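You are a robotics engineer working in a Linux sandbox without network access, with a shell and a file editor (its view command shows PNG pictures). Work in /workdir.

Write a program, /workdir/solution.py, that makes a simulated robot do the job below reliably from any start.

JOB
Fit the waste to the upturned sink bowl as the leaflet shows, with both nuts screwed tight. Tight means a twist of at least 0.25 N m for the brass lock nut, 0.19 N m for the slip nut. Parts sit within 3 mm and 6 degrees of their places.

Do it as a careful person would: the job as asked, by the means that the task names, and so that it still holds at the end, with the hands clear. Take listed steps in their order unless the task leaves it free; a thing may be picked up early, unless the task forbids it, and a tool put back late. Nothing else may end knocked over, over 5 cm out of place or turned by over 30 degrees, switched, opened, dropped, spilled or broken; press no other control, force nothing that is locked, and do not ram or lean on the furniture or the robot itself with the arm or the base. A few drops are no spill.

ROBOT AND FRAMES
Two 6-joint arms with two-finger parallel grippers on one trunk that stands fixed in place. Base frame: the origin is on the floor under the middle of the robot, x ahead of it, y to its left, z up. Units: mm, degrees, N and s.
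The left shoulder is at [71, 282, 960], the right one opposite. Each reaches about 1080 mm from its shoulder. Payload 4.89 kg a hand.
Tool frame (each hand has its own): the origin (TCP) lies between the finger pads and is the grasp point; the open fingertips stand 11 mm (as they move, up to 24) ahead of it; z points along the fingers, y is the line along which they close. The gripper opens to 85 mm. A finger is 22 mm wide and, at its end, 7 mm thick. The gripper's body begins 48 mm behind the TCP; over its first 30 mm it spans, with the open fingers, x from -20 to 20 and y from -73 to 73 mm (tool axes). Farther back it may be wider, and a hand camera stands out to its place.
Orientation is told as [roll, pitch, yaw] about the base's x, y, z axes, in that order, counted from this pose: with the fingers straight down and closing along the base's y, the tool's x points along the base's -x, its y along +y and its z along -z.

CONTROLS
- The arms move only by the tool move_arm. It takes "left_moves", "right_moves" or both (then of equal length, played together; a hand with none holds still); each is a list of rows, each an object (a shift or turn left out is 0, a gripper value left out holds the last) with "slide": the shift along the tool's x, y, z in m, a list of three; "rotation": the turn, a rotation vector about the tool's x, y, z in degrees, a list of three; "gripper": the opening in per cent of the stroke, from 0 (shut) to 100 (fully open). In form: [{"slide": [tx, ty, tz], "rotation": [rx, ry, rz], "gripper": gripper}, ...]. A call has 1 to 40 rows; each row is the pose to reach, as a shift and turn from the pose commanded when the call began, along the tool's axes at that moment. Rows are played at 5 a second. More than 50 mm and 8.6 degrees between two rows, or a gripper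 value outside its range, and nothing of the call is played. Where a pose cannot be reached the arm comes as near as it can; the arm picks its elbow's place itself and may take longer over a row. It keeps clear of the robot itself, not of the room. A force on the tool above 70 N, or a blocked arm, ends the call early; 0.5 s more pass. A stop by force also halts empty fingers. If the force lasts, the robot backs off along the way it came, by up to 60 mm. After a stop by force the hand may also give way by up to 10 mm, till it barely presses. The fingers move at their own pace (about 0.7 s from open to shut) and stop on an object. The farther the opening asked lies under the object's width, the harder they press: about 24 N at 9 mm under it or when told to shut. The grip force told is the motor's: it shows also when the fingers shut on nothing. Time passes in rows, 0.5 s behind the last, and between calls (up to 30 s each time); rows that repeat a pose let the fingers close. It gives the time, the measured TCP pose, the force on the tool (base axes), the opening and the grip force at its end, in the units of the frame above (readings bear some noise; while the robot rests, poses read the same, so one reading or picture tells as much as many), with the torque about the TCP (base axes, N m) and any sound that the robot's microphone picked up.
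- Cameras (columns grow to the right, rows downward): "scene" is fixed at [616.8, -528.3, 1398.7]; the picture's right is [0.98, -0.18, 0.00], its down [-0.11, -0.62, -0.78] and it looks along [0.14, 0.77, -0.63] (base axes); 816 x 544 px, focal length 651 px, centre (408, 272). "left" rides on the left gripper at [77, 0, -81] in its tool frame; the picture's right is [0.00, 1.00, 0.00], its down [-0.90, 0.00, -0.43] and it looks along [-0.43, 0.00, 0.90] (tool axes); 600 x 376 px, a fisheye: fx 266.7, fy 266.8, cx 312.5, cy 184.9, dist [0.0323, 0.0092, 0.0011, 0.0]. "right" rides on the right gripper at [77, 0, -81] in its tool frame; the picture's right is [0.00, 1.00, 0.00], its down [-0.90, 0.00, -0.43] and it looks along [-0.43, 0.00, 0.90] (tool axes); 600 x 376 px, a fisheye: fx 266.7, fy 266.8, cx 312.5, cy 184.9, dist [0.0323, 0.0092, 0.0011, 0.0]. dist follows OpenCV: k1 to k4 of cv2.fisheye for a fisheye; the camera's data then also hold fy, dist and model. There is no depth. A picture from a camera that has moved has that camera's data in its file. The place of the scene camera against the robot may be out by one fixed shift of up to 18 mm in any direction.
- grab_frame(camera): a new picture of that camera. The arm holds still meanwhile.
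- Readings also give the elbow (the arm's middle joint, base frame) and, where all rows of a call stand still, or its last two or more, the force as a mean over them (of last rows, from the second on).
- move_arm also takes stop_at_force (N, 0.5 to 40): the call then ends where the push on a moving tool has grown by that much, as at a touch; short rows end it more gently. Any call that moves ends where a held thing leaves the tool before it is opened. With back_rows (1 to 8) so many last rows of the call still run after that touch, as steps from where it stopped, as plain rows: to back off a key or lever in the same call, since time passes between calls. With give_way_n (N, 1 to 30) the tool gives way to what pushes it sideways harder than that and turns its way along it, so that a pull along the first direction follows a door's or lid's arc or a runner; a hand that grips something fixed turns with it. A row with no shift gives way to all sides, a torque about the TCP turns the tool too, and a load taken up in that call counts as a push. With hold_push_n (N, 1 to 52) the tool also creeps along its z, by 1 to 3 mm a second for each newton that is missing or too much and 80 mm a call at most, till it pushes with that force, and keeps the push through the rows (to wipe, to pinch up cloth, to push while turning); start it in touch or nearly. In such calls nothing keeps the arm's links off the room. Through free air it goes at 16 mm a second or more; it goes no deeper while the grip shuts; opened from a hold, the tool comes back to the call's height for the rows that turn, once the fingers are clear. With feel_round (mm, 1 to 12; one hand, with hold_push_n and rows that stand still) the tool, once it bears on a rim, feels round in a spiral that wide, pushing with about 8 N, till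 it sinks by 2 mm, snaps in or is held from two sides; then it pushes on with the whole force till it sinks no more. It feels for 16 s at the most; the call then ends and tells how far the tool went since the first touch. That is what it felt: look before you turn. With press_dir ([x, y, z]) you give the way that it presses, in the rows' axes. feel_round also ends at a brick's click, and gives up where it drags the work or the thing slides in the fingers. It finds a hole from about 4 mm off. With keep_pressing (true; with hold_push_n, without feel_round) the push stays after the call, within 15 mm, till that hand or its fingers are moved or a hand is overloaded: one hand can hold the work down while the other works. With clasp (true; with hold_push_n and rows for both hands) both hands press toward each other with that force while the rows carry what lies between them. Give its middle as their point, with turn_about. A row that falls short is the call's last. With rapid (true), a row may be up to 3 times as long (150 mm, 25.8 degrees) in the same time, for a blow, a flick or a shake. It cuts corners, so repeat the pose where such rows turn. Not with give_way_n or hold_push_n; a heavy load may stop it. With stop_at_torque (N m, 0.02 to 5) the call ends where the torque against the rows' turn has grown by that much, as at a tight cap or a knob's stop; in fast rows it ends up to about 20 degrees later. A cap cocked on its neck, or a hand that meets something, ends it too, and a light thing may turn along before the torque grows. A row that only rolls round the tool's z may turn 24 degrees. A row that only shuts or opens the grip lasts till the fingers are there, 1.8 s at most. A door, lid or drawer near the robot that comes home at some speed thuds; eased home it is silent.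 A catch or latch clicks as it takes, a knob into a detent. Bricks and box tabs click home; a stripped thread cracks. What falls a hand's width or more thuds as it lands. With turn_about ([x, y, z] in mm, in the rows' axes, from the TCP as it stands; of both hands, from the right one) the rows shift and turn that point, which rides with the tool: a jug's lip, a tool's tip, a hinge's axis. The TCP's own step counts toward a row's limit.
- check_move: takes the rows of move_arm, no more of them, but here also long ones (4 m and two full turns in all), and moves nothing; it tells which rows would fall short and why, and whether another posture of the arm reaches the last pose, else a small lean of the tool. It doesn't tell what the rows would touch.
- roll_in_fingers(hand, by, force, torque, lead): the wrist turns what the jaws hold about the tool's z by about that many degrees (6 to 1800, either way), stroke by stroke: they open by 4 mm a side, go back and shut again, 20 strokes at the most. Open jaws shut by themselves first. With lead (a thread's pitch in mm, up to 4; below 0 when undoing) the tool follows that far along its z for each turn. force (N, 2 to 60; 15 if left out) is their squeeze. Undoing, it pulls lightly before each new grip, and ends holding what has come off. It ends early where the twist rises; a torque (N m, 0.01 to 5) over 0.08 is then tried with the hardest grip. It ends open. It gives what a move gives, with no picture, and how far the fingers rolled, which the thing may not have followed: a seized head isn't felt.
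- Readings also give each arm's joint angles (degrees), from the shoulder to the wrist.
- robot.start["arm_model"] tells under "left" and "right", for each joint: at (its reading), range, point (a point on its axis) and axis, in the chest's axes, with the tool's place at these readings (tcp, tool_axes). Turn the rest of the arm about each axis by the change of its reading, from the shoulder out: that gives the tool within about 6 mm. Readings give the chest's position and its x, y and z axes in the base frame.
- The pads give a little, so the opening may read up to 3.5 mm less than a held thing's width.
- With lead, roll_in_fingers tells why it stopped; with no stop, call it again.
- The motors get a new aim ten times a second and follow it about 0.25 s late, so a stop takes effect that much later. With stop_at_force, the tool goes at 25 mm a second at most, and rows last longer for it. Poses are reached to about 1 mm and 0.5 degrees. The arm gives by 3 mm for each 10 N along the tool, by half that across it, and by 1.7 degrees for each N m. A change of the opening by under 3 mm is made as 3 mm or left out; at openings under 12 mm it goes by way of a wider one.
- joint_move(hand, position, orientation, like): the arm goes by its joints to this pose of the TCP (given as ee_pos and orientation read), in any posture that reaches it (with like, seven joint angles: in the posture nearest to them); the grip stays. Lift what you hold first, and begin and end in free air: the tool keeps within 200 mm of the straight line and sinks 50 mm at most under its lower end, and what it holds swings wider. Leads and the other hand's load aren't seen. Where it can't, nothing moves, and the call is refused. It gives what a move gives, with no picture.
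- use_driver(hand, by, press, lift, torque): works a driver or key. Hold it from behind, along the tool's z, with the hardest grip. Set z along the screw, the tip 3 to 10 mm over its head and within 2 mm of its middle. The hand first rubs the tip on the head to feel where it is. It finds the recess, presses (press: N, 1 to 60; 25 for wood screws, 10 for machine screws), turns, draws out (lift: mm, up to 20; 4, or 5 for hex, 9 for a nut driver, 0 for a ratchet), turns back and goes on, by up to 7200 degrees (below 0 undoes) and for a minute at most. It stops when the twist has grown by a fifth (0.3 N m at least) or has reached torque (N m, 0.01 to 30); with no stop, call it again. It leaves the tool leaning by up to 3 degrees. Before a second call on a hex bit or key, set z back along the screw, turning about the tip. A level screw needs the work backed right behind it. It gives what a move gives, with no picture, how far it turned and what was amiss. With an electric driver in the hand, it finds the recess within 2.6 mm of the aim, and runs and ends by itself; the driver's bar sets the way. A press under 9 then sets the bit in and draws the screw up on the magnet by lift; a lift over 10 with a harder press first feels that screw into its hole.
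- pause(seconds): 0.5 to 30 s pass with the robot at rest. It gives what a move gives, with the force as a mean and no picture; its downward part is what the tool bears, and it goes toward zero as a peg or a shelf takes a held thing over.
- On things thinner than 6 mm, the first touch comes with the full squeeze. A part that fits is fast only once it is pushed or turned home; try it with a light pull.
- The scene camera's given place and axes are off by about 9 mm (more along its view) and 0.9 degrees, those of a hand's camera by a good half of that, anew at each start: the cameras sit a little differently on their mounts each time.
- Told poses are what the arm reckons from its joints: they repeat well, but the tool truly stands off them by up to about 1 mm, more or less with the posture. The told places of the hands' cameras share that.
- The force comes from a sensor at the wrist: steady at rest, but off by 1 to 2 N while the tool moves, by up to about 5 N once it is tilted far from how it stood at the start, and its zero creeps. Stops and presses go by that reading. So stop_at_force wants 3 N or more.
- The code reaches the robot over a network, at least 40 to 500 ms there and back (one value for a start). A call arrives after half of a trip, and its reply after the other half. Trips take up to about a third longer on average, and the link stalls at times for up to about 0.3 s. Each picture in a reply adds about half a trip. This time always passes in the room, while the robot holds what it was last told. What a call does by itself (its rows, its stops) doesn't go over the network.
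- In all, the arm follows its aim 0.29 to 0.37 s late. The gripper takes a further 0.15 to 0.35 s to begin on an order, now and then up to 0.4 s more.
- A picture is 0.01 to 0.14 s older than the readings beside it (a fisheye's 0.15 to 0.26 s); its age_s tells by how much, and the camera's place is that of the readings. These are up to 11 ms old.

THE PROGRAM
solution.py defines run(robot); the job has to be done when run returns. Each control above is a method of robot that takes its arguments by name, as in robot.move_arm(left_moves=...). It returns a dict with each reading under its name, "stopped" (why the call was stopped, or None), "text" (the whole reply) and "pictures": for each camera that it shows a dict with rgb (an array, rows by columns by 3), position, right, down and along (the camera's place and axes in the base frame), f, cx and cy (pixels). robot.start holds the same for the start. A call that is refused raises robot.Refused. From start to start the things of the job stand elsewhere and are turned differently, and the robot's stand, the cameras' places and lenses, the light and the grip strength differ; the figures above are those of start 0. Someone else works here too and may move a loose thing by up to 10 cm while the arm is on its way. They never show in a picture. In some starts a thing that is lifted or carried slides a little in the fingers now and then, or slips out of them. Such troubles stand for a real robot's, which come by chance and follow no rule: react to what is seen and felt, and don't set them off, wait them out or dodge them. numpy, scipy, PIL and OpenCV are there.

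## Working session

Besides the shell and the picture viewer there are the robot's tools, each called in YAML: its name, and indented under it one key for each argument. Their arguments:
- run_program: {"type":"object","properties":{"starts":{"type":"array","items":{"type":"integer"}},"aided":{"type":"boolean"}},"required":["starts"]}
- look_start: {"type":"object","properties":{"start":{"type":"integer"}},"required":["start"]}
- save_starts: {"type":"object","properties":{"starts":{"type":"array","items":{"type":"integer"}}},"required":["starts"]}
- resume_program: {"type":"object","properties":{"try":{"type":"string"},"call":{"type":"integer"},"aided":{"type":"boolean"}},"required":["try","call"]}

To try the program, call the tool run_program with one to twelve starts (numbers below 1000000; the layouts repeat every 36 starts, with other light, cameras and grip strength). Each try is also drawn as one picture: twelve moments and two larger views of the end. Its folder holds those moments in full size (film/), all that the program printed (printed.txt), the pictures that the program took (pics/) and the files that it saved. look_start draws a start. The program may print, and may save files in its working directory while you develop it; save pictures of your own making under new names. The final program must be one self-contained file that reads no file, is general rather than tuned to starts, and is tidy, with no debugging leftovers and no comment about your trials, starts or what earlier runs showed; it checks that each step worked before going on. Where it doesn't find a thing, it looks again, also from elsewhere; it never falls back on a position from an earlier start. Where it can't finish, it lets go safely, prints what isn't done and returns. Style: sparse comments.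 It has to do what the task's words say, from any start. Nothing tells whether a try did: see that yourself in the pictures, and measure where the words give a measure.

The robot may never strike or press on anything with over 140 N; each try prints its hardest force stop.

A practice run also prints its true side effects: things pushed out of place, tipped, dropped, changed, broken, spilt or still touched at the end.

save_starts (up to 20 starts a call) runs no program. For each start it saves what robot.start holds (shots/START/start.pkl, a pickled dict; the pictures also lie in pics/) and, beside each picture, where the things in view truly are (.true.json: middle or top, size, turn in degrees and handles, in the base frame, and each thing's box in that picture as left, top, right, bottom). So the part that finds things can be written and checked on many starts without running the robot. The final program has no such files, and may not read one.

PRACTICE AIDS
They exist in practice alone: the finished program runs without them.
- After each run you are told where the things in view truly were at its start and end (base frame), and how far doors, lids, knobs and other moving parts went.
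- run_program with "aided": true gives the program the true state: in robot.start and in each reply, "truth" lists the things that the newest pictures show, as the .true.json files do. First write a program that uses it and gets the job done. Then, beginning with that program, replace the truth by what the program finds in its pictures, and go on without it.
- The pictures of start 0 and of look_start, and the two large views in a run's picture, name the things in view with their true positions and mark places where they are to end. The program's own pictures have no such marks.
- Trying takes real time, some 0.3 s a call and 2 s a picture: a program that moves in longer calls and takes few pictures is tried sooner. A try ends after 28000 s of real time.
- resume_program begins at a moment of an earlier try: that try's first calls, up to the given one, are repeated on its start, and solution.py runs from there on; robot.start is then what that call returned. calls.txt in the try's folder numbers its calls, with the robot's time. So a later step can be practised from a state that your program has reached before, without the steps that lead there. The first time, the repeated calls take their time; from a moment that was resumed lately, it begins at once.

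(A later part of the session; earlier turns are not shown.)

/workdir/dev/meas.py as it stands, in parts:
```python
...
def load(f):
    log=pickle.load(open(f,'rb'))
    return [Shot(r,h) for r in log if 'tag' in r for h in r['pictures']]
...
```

```bash
cd /workdir
cat > dev/truth.py <<'E'
import json, glob, numpy as np
def start_truth(i):
    T={}
    for f in glob.glob(f'/workdir/shots/{i}/pics/*.true.json'):
        for t in json.load(open(f))['things']: T[t['name']]=t
    if 'upturned sink bowl' not in T:
        g=T['chamber gasket']; a=np.radians(g['yaw']+90); R=np.array([[np.cos(a),-np.sin(a)],[np.sin(a),np.cos(a)]])
        z=g['foot_top_z'][0]-16
        T['upturned sink bowl']=dict(centre=list(np.array(g['centre'][:2])+R@[65,415])+[z+71],yaw=g['yaw'],foot_top_z=[z,z+142],approx=True)
    return T
E
cat > /tmp/k.py <<'E'
import sys; sys.path.insert(0,'dev')
from truth import *
for z in (770,850,890,910,950,990): print(z, round(np.hypot(np.sqrt(817**2-(z+242-960)**2)+100,134)),end='; ')
print()
for i in range(36):
    T=start_truth(i)
    s=''
    for n in ['upturned sink bowl','rubber seal','fibre ring','pressure cup','brass lock nut','flanged washer','tail pipe','slip nut']:
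        if n not in T: s+=f' {n[:4]} ---/---'; continue
        c=np.array(T[n]['centre'][:2]); s+=f" {n[:4]} {np.hypot(*(c-[60,420])):4.0f}/{np.hypot(*(c-[60,-420])):<4.0f}"
    print('%2d'%i,s)
E
python3 /tmp/k.py
```

```text
770 925; 850 916; 890 909; 910 904; 950 893; 990 881; 
 0  uptu  752/958  rubb  569/1027 fibr  711/1134 pres  921/955  bras  802/805  flan  572/870  tail  985/912  slip  866/754 
 1  uptu  684/764  rubb  469/628  fibr  488/771  pres  915/905  bras  907/749  flan  985/835  tail  912/820  slip  711/614 
 2  uptu  683/753  rubb  481/630  fibr  497/773  pres  905/891  bras  893/707  flan  806/646  tail  888/790  slip  963/825 
 3  uptu  954/904  rubb  796/937  fibr  936/1049 pres 1136/878  bras  938/724  flan 1016/796  tail 1068/759  slip 1006/673 
 4  uptu  997/860  rubb  838/882  fibr  972/1000 pres 1164/803  bras  995/668  flan 1149/880  tail  920/667  slip 1088/680 
 5  uptu  866/858  rubb  725/941  fibr  869/1029 pres 1032/823  bras  882/616  flan  766/638  tail 1070/774  slip  949/718 
 6  uptu  844/838  rubb  658/909  fibr  796/1017 pres 1008/834  bras  872/658  flan  695/714  tail 1028/729  slip  959/652 
 7  uptu  962/884  rubb  788/899  fibr  920/1022 pres 1144/894  bras  946/703  flan  798/783  tail 1031/779  slip 1081/758 
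 8  uptu  871/884  rubb  713/956  fibr  854/1062 pres 1053/883  bras  927/749  flan 1157/908  tail  773/717  slip  861/666 
 9  uptu  789/882  rubb  614/949  fibr  758/1038 pres  933/843  bras  820/729  flan 1078/933  tail  951/758  slip  886/688 
10  uptu  972/798  rubb  819/837  fibr  955/950  pres 1180/785  bras  981/606  flan 1117/802  tail 1052/686  slip 1033/584 
11  uptu  761/869  rubb  571/924  fibr  706/1040 pres  940/841  bras  812/706  flan 1070/952  tail  656/702  slip  920/718 
12  uptu  975/781  rubb  796/827  fibr  932/940  pres 1169/775  bras 1026/669  flan  843/649  tail 1109/675  slip 1038/576 
13  uptu  965/743  rubb  790/809  fibr  932/904  pres 1130/756  bras  857/569  flan 1010/588  tail 1261/839  slip 1071/571 
14  uptu  789/1004 rubb  651/1079 fibr  791/1198 pres  956/979  bras  786/829  flan  692/813  tail  865/886  slip  868/806 
15  uptu 1012/852  rubb  848/904  fibr  988/1013 pres 1190/848  bras 1059/758  flan 1111/755  tail  984/673  slip 1103/679 
16  uptu  702/764  rubb  494/630  fibr  490/775  pres  941/929  bras  877/746  flan  872/813  tail  748/629  slip  978/787 
17  uptu  827/822  rubb  671/892  fibr  805/1008 pres 1000/787  bras  889/687  flan  704/658  tail  967/670  slip  891/569 
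18  uptu  906/768  rubb  734/821  fibr  867/937  pres 1141/771  bras  904/558  flan  961/649  tail 1043/661  slip  998/560 
19  uptu  829/804  rubb  669/903  fibr  813/982  pres  990/751  bras  850/642  flan  707/672  tail  905/607  slip  869/537 
20  uptu  917/910  rubb  741/936  fibr  878/1053 pres 1133/913  bras  916/731  flan 1081/946  tail 1055/791  slip 1007/712 
21  uptu  964/895  rubb  822/973  fibr  963/1079 pres 1121/878  bras  922/693  flan 1035/784  tail  967/664  slip  822/756 
22  uptu  931/729  rubb  756/820  fibr  896/920  pres 1064/691  bras  914/536  flan  808/598  tail 1200/734  slip 1073/599 
23  uptu  841/899  rubb  655/943  fibr  799/1039 pres 1005/907  bras  865/735  flan  902/811  tail 1027/831  slip  953/729 
24  uptu  853/828  rubb  697/903  fibr  838/1002 pres 1140/864  bras  869/662  flan  723/700  tail  966/669  slip  897/596 
25  uptu  904/905  rubb  719/936  fibr  854/1053 pres 1122/917  bras  919/722  flan 1070/954  tail 1048/774  slip  996/693 
26  uptu  756/930  rubb  576/1002 fibr  718/1108 pres  954/929  bras  798/774  flan  840/844  tail  882/792  slip  844/714 
27  uptu  867/962  rubb  726/1019 fibr  870/1120 pres 1044/928  bras  950/809  flan  701/880  tail  903/857  slip  837/740 
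28  uptu  862/842  rubb  693/915  fibr  832/1021 pres 1076/829  bras  937/725  flan  751/686  tail  854/658  slip  923/602 
29  uptu  770/936  rubb  587/947  fibr  724/1061 pres  975/917  bras  768/734  flan  876/812  tail  659/782  slip  907/755 
30  uptu  875/785  rubb  720/827  fibr  848/947  pres 1025/758  bras  871/590  flan 1152/838  tail  989/654  slip  969/569 
31  uptu  996/857  rubb  834/883  fibr  967/1002 pres 1175/844  bras  999/701  flan 1122/723  tail  882/702  slip 1050/645 
32  uptu  717/749  rubb  500/634  fibr  504/779  pres  941/908  bras  983/751  flan  766/616  tail  892/694  slip  931/808 
33  uptu  879/991  rubb  730/1030 fibr  859/1162 pres 1072/985  bras  881/816  flan  958/882  tail  988/836  slip  932/763 
34  uptu  871/949  rubb  723/1034 fibr  864/1146 pres 1060/926  bras  965/818  flan  836/754  tail  902/836  slip  900/719 
35  uptu  790/961  rubb  644/1031 fibr  787/1119 pres  963/929  bras  794/763  flan  854/844  tail  697/793  slip  868/741 
```

```bash
cd /workdir && ls -la . dev runs && cat dev/x_base.py
```

```text
.:
total 44
drwxr-xr-x  8 agent agent 4096 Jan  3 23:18 .
drwxr-xr-x 22 root  root  4096 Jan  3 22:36 ..
drwxr-xr-x  2 agent agent 4096 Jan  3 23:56 dev
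drwxr-xr-x  2 agent agent 4096 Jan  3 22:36 pics
drwxr-xr-x 12 agent agent 4096 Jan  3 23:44 runs
drwxr-xr-x 38 agent agent 4096 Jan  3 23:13 shots
-rw-r--r--  1 agent agent 5528 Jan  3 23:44 solution.py
drwxr-xr-x  3 agent agent 4096 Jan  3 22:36 start0
drwxr-xr-x  2 agent agent 4096 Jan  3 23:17 v

dev:
total 36
drwxr-xr-x 2 agent agent 4096 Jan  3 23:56 .
drwxr-xr-x 8 agent agent 4096 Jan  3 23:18 ..
-rw-r--r-- 1 agent agent 1111 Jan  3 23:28 lg.py
-rw-r--r-- 1 agent agent  820 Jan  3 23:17 m.py
-rw-r--r-- 1 agent agent 4351 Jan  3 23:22 meas.py
-rw-r--r-- 1 agent agent  533 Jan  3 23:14 mont.py
-rw-r--r-- 1 agent agent  527 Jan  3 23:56 truth.py
-rw-r--r-- 1 agent agent 3852 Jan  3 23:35 x_base.py

runs:
total 48
drwxr-xr-x 12 agent agent 4096 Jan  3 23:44 .
drwxr-xr-x  8 agent agent 4096 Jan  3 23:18 ..
drwxr-xr-x  3 agent agent 4096 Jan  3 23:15 003_start2
drwxr-xr-x  4 agent agent 4096 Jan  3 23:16 004_start6
drwxr-xr-x  4 agent agent 4096 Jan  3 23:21 005_start19
drwxr-xr-x  4 agent agent 4096 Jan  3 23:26 006_start11
drwxr-xr-x  4 agent agent 4096 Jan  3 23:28 007_start11
drwxr-xr-x  4 agent agent 4096 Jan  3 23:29 008_start11
drwxr-xr-x  4 agent agent 4096 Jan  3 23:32 009_start11
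drwxr-xr-x  4 agent agent 4096 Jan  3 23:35 010_start11
drwxr-xr-x  4 agent agent 4096 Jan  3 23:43 011_start24
drwxr-xr-x  4 agent agent 4096 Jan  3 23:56 012_start24
import numpy as np, cv2, pickle
from scipy.spatial.transform import Rotation as Rot
R0=np.diag([-1.,1,-1])
def Rof(o): return Rot.from_euler('xyz',o,degrees=True).as_matrix()@R0
def Oof(R): return Rot.from_matrix(R@R0).as_euler('xyz',degrees=True)
class X:
    def __init__(s,robot):
        s.robot=robot; s.r=robot.start; s.log=[]; s.T={}
        if 'left_ee_pos' not in s.r: s.r=robot.pause(seconds=.5)
        s.cmd={h:s.pose(h) for h in ('left','right')}; s.upd(robot.start)
    def upd(s,r): s.T.update({t['name']:t for t in r.get('truth',[])})
    def sync(s,h): s.cmd[h]=s.pose(h)
    def tr(s,h,*ns):
        s.snap(h)
        for n in ns: t=s.T[n]; print('   TRUE',n,t['centre'],t['yaw'],t['tilt'],t['foot_top_z'],t['size'],{k:v for k,v in t.items() if k not in ('name','centre','size','yaw','tilt','foot_top_z','box')})
    def pose(s,h): return np.array(s.r[h+'_ee_pos']),Rof(s.r[h+'_orientation'])
    def rows(s,h,p,R,step=40,rs=8,g=None):
        p0,Ra=s.cmd[h]
        d=Ra.T@(np.array(p)-p0); rv=Rot.from_matrix(Ra.T@R).as_rotvec(degrees=True)
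        n=int(max(1,np.ceil(np.linalg.norm(d)/step),np.ceil(np.linalg.norm(rv)/rs)))
        rows=[dict(slide=list(map(float,d*k/n/1000)),rotation=list(map(float,rv*k/n))) for k in range(1,n+1)]
        if g is not None:
            for r in rows: r['gripper']=g
        return rows
    def go(s,h,p,R=None,step=40,rs=8,g=None,hold=0,**kw):
        if R is None: R=s.cmd[h][1]
        rows=s.rows(h,p,R,step,rs,g); rows+= [rows[-1]]*hold
        s.r=s.robot.move_arm(**{h+'_moves':rows},**kw)
        s.cmd[h]=(np.array(p,float),R)
        if s.r['stopped'] or 'hold_push_n' in kw or 'give_way_n' in kw or 'out of reach' in s.r['text']: s.sync(h)
        s.show(h,'go %s'%np.round(p,1))
        return s.r
    def show(s,h,t):
        r=s.r
        print(t,'t',r['clock'],r[h+'_ee_pos'],r[h+'_orientation'],'F',r[h+'_wrist_force'],'T',r[h+'_ft_torque'],'w',r[h+'_width'],r[h+'_gripper_force'],[l[:230].split('; the commanded')[0] for l in r['text'].split('\n') if not l.startswith(('clock','left_','right_','chest','left joints','right joints'))] or '')
    def snap(s,c):
        r=s.robot.grab_frame(camera=c); s.log.append(r); s.upd(r); r['tag']=''; r['read']=dict(s.r); r['cmd']=s.cmd.get(c); return r
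    def save(s): pickle.dump(s.log,open('log.pkl','wb'))
def campose(cam,target,up=(0,0,1)):
    z=np.array(target,float)-cam; z/=np.linalg.norm(z)
    x=np.cross(np.array(up,float),z); x/=np.linalg.norm(x)
    y=np.cross(z,x)
    C=np.array([x,y,z]).T
    M=np.array([[0,1,0],[-.9026,0,-.4305],[-.4305,0,.9026]]).T
    R=Rot.from_matrix(C@M.T).as_matrix()
    return np.array(cam)-R@np.array([77,0,-82.]),R
def tip(w): return 11+np.sqrt(57.5**2-(w/2-5.6)**2)-44
np.set_printoptions(suppress=True)
class Y(X):
    def free(s,h,p,R=None,**kw):
        sh=s.show; s.show=lambda *a:None
        for k in range(2):
            r=s.go(h,p,R,**kw); e=s.pose(h)[0]-np.array(p)
            R=s.cmd[h][1] if R is None else R
            if np.abs(e).max()<1.2 or r['stopped']: break
            print('   resync',e.round(1)); s.sync(h)
        s.show=sh
        if r['stopped']: s.show(h,'free')
        return r
    def pick(s,h,n,b,dz,R,up,g=100,off=np.zeros(3)):
        T=s.T
        for k in range(3):
            s.snap(h); c=np.array(T[n]['centre']); c[2]=b[2]
            s.free(h,np.r_[c[:2],max(s.cmd[h][0][2],c[2]+150)],R,g=g); s.snap(h); c=np.array(T[n]['centre']); c[2]=b[2]
            if 'brass' in n: R=Rof([0,0,(T[n]['yaw']+30+30)%60-30])
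            c=c+off
            s.free(h,c+[0,0,dz+40],R); s.go(h,c+[0,0,dz],R,stop_at_force=5); s.go(h,c+[0,0,dz],g=0,hold=3)
            s.free(h,c+[0,0,dz+up],step=20)
            if s.r[h+'_width']<5: continue
            s.free(h,b+off+[0,0,dz+up],step=20); s.tr(h,n)
            if s.r[h+'_width']>5: return
        raise Exception
```

```bash
cd /workdir && cat dev/meas.py dev/truth.py dev/m.py dev/lg.py
```

```text
import sys; sys.path.insert(0,'dev')
from x_base import *
from scipy.optimize import least_squares
np.set_printoptions(precision=2,suppress=True,linewidth=200)
M0=Rot.from_euler('xyz',[-25.5,0,90],degrees=True).as_matrix()
T0={'left':np.array([78.07,-.13,-82.95]),'right':np.array([76.67,.6,-83.43])}
class Shot:
    def __init__(s,r,h):
        p=r['pictures'][h]; s.h=h; s.pic=p; s.rgb=p['rgb']; s.im=cv2.GaussianBlur(p['rgb'].astype(np.float32),(0,0),0.6)
        C=Rot.from_matrix(np.array([p['right'],p['down'],p['along']]).T).as_matrix()
        s.R=C@M0.T; s.p=p['position']-s.R@T0[h]; s.w=r.get('read',r).get(h+'_width'); s.tag=r.get('tag'); s.truth={t['name']:t for t in r.get('truth',[])}
    def ptool(s,P,m):
        M=M0@Rot.from_rotvec(m[3:6],degrees=True).as_matrix()
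        Q=(P-T0[s.h]-M0@m[:3])@M
        rr=np.hypot(Q[:,0],Q[:,1])+1e-9; th=np.arctan2(rr,Q[:,2]); k=s.pic['dist']; t2=th*th
        d=th*(1+t2*(k[0]+(m[7]/100 if len(m)>7 else 0)+t2*(k[1]+t2*(k[2]+t2*k[3]))))/rr*(1+(m[6]/100 if len(m)>6 else 0))
        return np.c_[s.pic['f']*Q[:,0]*d+s.pic['cx'],s.pic['fy']*Q[:,1]*d+s.pic['cy']]+(m[8:10] if len(m)>8 else 0)
    def tool(s,P): return (P-s.p)@s.R
    def eye(s,m): return s.p+s.R@(T0[s.h]+M0@m[:3])
def search(im,u,n,w,pol=0):
    t=np.arange(-w-1,w+1.01,.25); tg=np.c_[-n[:,1],n[:,0]]
    prof=0
    for o in (-1.5,0,1.5):
        G=(u+tg*o)[:,None]+t[None,:,None]*n[:,None]
        prof=prof+cv2.remap(im,G[...,0].astype(np.float32),G[...,1].astype(np.float32),cv2.INTER_CUBIC)/3
    d=prof[:,4:]-prof[:,:-4]; t=t[2:-2]
    g=np.linalg.norm(d,axis=2) if pol==0 else np.maximum(0,pol*d.sum(2)/1.7)
    pk=(g[:,1:-1]>=g[:,2:])&(g[:,1:-1]>g[:,:-2])
    sc=g[:,1:-1]*pk*np.exp(-.5*(t[1:-1]/(w*.7))**2)
    i=sc.argmax(1)+1; a=np.arange(len(u)); l,c,r=g[a,i-1],g[a,i],g[a,i+1]
    off=t[i]+.25*.5*(l-r)/np.minimum(l-2*c+r,-1e-6)
    ok=(sc.max(1)>4)&(u[:,0]>8)&(u[:,0]<592)&(u[:,1]>4)&(u[:,1]<371)
    return u+np.clip(off,-w-1,w+1)[:,None]*n,ok
def circ(r,z,N=72):
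    a=np.arange(N)*2*np.pi/N
    return np.c_[r*np.cos(a),r*np.sin(a),np.full(N,z)],np.c_[-np.sin(a),np.cos(a),0*a]
def tip(w): return 11+np.sqrt(57.5**2-(w/2-5.6)**2)-44
def line(a,b,N):
    a,b=np.array(a,float),np.array(b,float); t=np.linspace(0,1,N)[:,None]
    return a+(b-a)*t,np.tile((b-a)/np.linalg.norm(b-a),(N,1))
def solve(x0,sig,curves,ws,verbose=True):
    x=np.array(x0,float); sig=np.array(sig,float)
    for w in ws:
        obs=[]
        for s,m,P,Tg,pol,vis in curves(x):
            u=s.ptool(P,m); d=s.ptool(P+.1*Tg,m)-u; d/=np.linalg.norm(d,axis=1)[:,None]; n=np.c_[d[:,1],-d[:,0]]
            q,ok=search(s.im,u,n,w,pol); obs.append((q,n,ok&vis))
        def res(x): return np.concatenate([((s.ptool(P,m)-q)*n).sum(1)[ok] for (s,m,P,*_),(q,n,ok) in zip(curves(x),obs)])
        r=res(x); J=np.array([(res(x+1e-3*e)-r)/1e-3 for e in np.eye(len(x))]).T; dx=0*x
        for it in range(8):
            wt=1/(1+((r+J@dx)/(0.15*w+.1))**2)**2/.25
            H=(J.T*wt)@J+np.diag(sig**-2.)
            dx=-np.linalg.solve(H,(J.T*wt)@r+(x-x0)/sig**2)
        x=x+dx
    if verbose: print('n',len(r),'med',np.median(abs(r+J@dx)).round(3))
    return x,np.sqrt(np.diag(np.linalg.inv(H)))
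def draw(cs,out,nc=3,sc=2,crop=None):
    ims={}
    for s,m,P,Tg,pol,vis in cs:
        im=ims.setdefault(id(s),[cv2.resize(s.rgb[:,:,::-1],None,fx=sc,fy=sc,interpolation=cv2.INTER_CUBIC),[]])
        U=(s.ptool(P,m)[vis&np.ones(len(P),bool)]+.5)*sc-.5; im[1].append(U)
        for u in U: cv2.circle(im[0],(int(round(u[0])),int(round(u[1]))),1,(0,255,0),-1)
    L=[]
    for im,U in ims.values():
        if crop:
            U=np.vstack(U); c=(U.min(0)+U.max(0))/2; im=cv2.getRectSubPix(im,(crop,crop),tuple(map(float,c.round()+.5)))
        L.append(im[::-1,::-1])
    while len(L)%nc: L.append(L[0]*0)
    cv2.imwrite(out,np.vstack([np.hstack(L[i:i+nc]) for i in range(0,len(L),nc)]))
def load(f):
    log=pickle.load(open(f,'rb'))
    return [Shot(r,h) for r in log if 'tag' in r for h in r['pictures']]
def pads(w,dz=0,dx=11,dw=0):
    z=tip(w)+dz; out=[]
    for sg in (1,-1):
        y=sg*(w+dw)/2
        for a,b,N in (((-dx,y,z-30),(-dx,y,z-2),20),((-dx+2,y,z),(dx-2,y,z),14),((dx,y+sg*1.5,z),(dx,y+sg*5.5,z),6)):
            P,T=line(a,b,N); out.append((P,T*sg))
    return np.vstack([o[0] for o in out]),np.vstack([o[1] for o in out])
import json, glob, numpy as np
def start_truth(i):
    T={}
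    for f in glob.glob(f'/workdir/shots/{i}/pics/*.true.json'):
        for t in json.load(open(f))['things']: T[t['name']]=t
    if 'upturned sink bowl' not in T:
        g=T['chamber gasket']; a=np.radians(g['yaw']+90); R=np.array([[np.cos(a),-np.sin(a)],[np.sin(a),np.cos(a)]])
        z=g['foot_top_z'][0]-16
        T['upturned sink bowl']=dict(centre=list(np.array(g['centre'][:2])+R@[65,415])+[z+71],yaw=g['yaw'],foot_top_z=[z,z+142],approx=True)
    return T
import sys, cv2, numpy as np
# usage: m.py out ncols scale rot180 [crop=x0,y0,x1,y1] files...
out,nc,sc,rot=sys.argv[1],int(sys.argv[2]),float(sys.argv[3]),int(sys.argv[4])
fs=sys.argv[5:]; crop=None
if fs[0].startswith('crop='): crop=list(map(int,fs[0][5:].split(','))); fs=fs[1:]
ims=[]
for f in fs:
    im=cv2.imread(f)
    if crop: im=im[crop[1]:crop[3],crop[0]:crop[2]]
    if rot: im=im[::-1,::-1]
    im=cv2.resize(im,None,fx=sc,fy=sc,interpolation=cv2.INTER_CUBIC if sc>1 else cv2.INTER_AREA)
    if ims: im=cv2.resize(im,ims[0].shape[1::-1])
    p=f.split('/')
    cv2.putText(im,(p[1].split('start')[-1]+' ' if len(p)>2 else '')+p[-1][:-4],(4,14),0,0.5,(0,255,255),1)
    ims.append(im)
while len(ims)%nc: ims.append(ims[0]*0)
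cv2.imwrite(out,np.vstack([np.hstack(ims[r:r+nc]) for r in range(0,len(ims),nc)]))
import sys, cv2, numpy as np, pickle, glob
# lg.py runprefix ncols scale x0,y0,x1,y1(of the 180-rotated picture) idx...
log=pickle.load(open(glob.glob(f'runs/{sys.argv[1]}*/log.pkl')[0],'rb'))
nc,sc=int(sys.argv[2]),float(sys.argv[3]); c=list(map(int,sys.argv[4].split(',')))
ims=[]
for i in map(int,sys.argv[5:]):
    (h,p),=log[i]['pictures'].items(); im=p['rgb'][:,:,::-1]
    if h!='scene': im=im[::-1,::-1][c[1]:c[3],c[0]:c[2]]
    else:
        t={t['name']:t for t in log[i].get('truth',[])}.get('upturned sink bowl'); u=(408,272)
        if t:
            d=np.array(t['centre'])+[0,0,50]-p['position']; u=(p['cx']+p['f']*(d@p['right'])/(d@p['along']),p['cy']+p['f']*(d@p['down'])/(d@p['along']))
        im=cv2.getRectSubPix(np.ascontiguousarray(im),(c[2]-c[0],c[3]-c[1]),(float(u[0]),float(u[1])))
    im=cv2.resize((255*(im/255.)**.75).astype(np.uint8),None,fx=sc,fy=sc,interpolation=cv2.INTER_CUBIC)
    cv2.putText(im,str(i),(4,14),0,0.5,(0,255,255),1); ims.append(im)
while len(ims)%nc: ims.append(ims[0]*0)
cv2.imwrite('v/a.jpg',np.vstack([np.hstack(ims[r:r+nc]) for r in range(0,len(ims),nc)]))
```

View /workdir/start0/pics/000_scene.png

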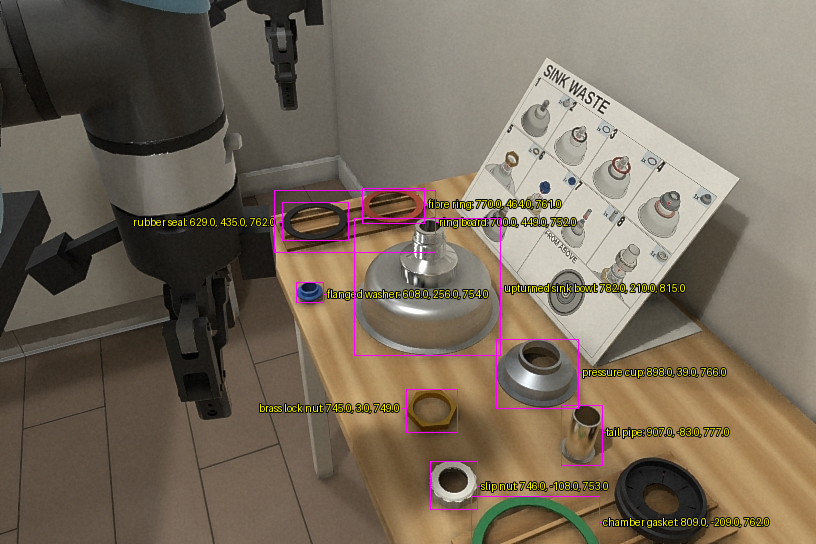

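```bash
cd /workdir && python dev/m.py v/a.jpg 4 0.55 0 $(for i in 1 2 3 4 5 7 9 13 14 15 20 33; do echo shots/$i/pics/000_scene.png; done) && python dev/m.py v/b.jpg 4 0.75 1 $(for i in 0 1 3 4 14 15 20 33; do echo shots/$i/pics/000_left.png shots/$i/pics/000_right.png; done); cat solution.py | tail -40; python -c "
import json
print(json.dumps(json.load(open('shots/0/pics/000_scene.true.json')))[:3500])"
```

```text
            s.free(h,np.r_[c[:2],max(s.cmd[h][0][2],c[2]+150)],R,g=g); s.snap(h); c=np.array(T[n]['centre']); c[2]=b[2]
            if 'brass' in n: R=Rof([0,0,(T[n]['yaw']+30+30)%60-30])
            c=c+off
            s.free(h,c+[0,0,dz+40],R); s.go(h,c+[0,0,dz],R,stop_at_force=5); s.go(h,c+[0,0,dz],g=0,hold=3)
            s.free(h,c+[0,0,dz+up],step=20)
            if s.r[h+'_width']<5: continue
            s.free(h,b+off+[0,0,dz+up],step=20); s.tr(h,n)
            if s.r[h+'_width']>5: return
        raise Exception
def run(robot):
    x=Y(robot); T=x.T; h='right'
    B='upturned sink bowl'
    def bowl(): x.snap(h); return np.r_[T[B]['centre'][:2],T[B]['foot_top_z'][0]]
    x.snap('scene'); b=bowl(); n='brass lock nut'; x.tr(h,n,B)
    y=(T[n]['yaw']+30+30)%60-30; R=Rof([0,0,y])
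    x.free(h,b+[0,0,150],R,g=90)
    x.free(h,b+[0,0,134.5],R); x.go(h,b+[0,0,134.5],R,g=0,hold=3)
    x.go(h,b+[0,0,134.5],Rof([0,0,y+40]),rs=4,hold=2); x.tr(h,n,B)
    for d in (20,10,5,0,-3,-6,-9,-12,-15):
        x.go(h,b+[0,0,134.5],Rof([0,0,y+d]),rs=2,hold=2); x.snap(h); print(T[n]['yaw'],T[B]['yaw'])
    x.go(h,x.cmd[h][0],g=100,hold=3)
    R=Rof([0,0,0]); x.free(h,b+[0,0,200],R); b=bowl()
    n='flanged washer'; dz=12+24; x.pick(h,n,b,dz,R,152,60)
    x.go(h,b+[0,0,dz+130],stop_at_force=4,hold=2,step=2); x.tr(h,n)
    x.go(h,x.cmd[h][0],hold=8,hold_push_n=10); x.tr(h,n,B)
    x.go(h,x.cmd[h][0],g=60,hold=3)
    x.free(h,b+[0,0,220],R); x.tr(h,n); b=bowl()
    n='tail pipe'; dz=45+24; x.pick(h,n,b,dz,R,162,60)
    x.go(h,b+[0,0,dz+140],stop_at_force=4,hold=2,step=2); x.tr(h,n)
    x.go(h,x.cmd[h][0],hold=8,hold_push_n=10); x.tr(h,n,B)
    x.go(h,x.cmd[h][0],g=60,hold=3)
    x.free(h,b+[0,0,255],R); x.tr(h,n); b=bowl()
    n='slip nut'; dz=10+21; x.pick(h,n,b,dz,R,220,80)
    x.go(h,b+[0,0,dz+190],stop_at_force=4,hold=2,step=2); x.tr(h,n,'tail pipe')
    x.go(h,b+[0,0,dz+130],stop_at_force=4,hold=2,step=3); x.tr(h,n,'tail pipe')
    x.go(h,x.cmd[h][0],hold=8,hold_push_n=5); x.tr(h,n)
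    for k in range(2):
        x.r=robot.roll_in_fingers(hand=h,by=(360,1800)[k],lead=2.3,torque=0.3); x.show(h,'roll'); x.sync(h); x.tr(h,n,B)
    x.tr(h,'tail pipe','flanged washer')
    x.save()
{"time_s": 0.0, "things": [{"name": "rubber seal", "centre": [629.0, 435.0, 762.0], "size": [110.0, 110.0, 4.0], "yaw": -78.0, "tilt": 0, "foot_top_z": [760.0, 764.0], "box": [282, 202, 348, 240]}, {"name": "fibre ring", "centre": [770.0, 464.0, 761.0], "size": [110.0, 110.0, 2.0], "yaw": -78.0, "tilt": 0, "foot_top_z": [760.0, 762.0], "box": [362, 188, 424, 223]}, {"name": "pressure cup", "centre": [898.0, 39.0, 766.0], "size": [106.0, 106.0, 43.0], "yaw": -79.0, "tilt": 0, "foot_top_z": [744.0, 787.0], "box": [496, 339, 578, 408]}, {"name": "flanged washer", "centre": [608.0, 256.0, 754.0], "size": [39.0, 39.0, 18.0], "yaw": -42.0, "tilt": 0, "foot_top_z": [744.0, 763.0], "box": [296, 282, 323, 302]}, {"name": "tail pipe", "centre": [907.0, -83.0, 777.0], "size": [39.0, 39.0, 65.0], "yaw": 157.0, "tilt": 0, "foot_top_z": [744.0, 809.0], "box": [561, 405, 602, 465]}, {"name": "brass lock nut", "centre": [745.0, 3.0, 749.0], "size": [56.0, 65.0, 10.0], "yaw": -153.0, "tilt": 0, "foot_top_z": [744.0, 754.0], "box": [406, 389, 457, 432]}, {"name": "slip nut", "centre": [746.0, -108.0, 753.0], "size": [52.0, 52.0, 17.0], "yaw": -163.0, "tilt": 0, "foot_top_z": [744.0, 761.0], "box": [430, 461, 477, 509]}, {"name": "ring board", "centre": [700.0, 449.0, 752.0], "size": [100.0, 270.0, 16.0], "yaw": -78.0, "tilt": 0, "foot_top_z": [744.0, 760.0], "box": [274, 190, 435, 252]}, {"name": "upturned sink bowl", "centre": [782.0, 210.0, 815.0], "size": [220.0, 220.0, 142.0], "yaw": -77.0, "tilt": 0, "foot_top_z": [744.0, 886.0], "box": [354, 218, 500, 355]}, {"name": "chamber gasket", "centre":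 [809.0, -209.0, 762.0], "size": [132.0, 132.0, 4.0], "yaw": -77.0, "tilt": 0, "foot_top_z": [760.0, 764.0], "box": [471, 496, 599, 544]}]}
```

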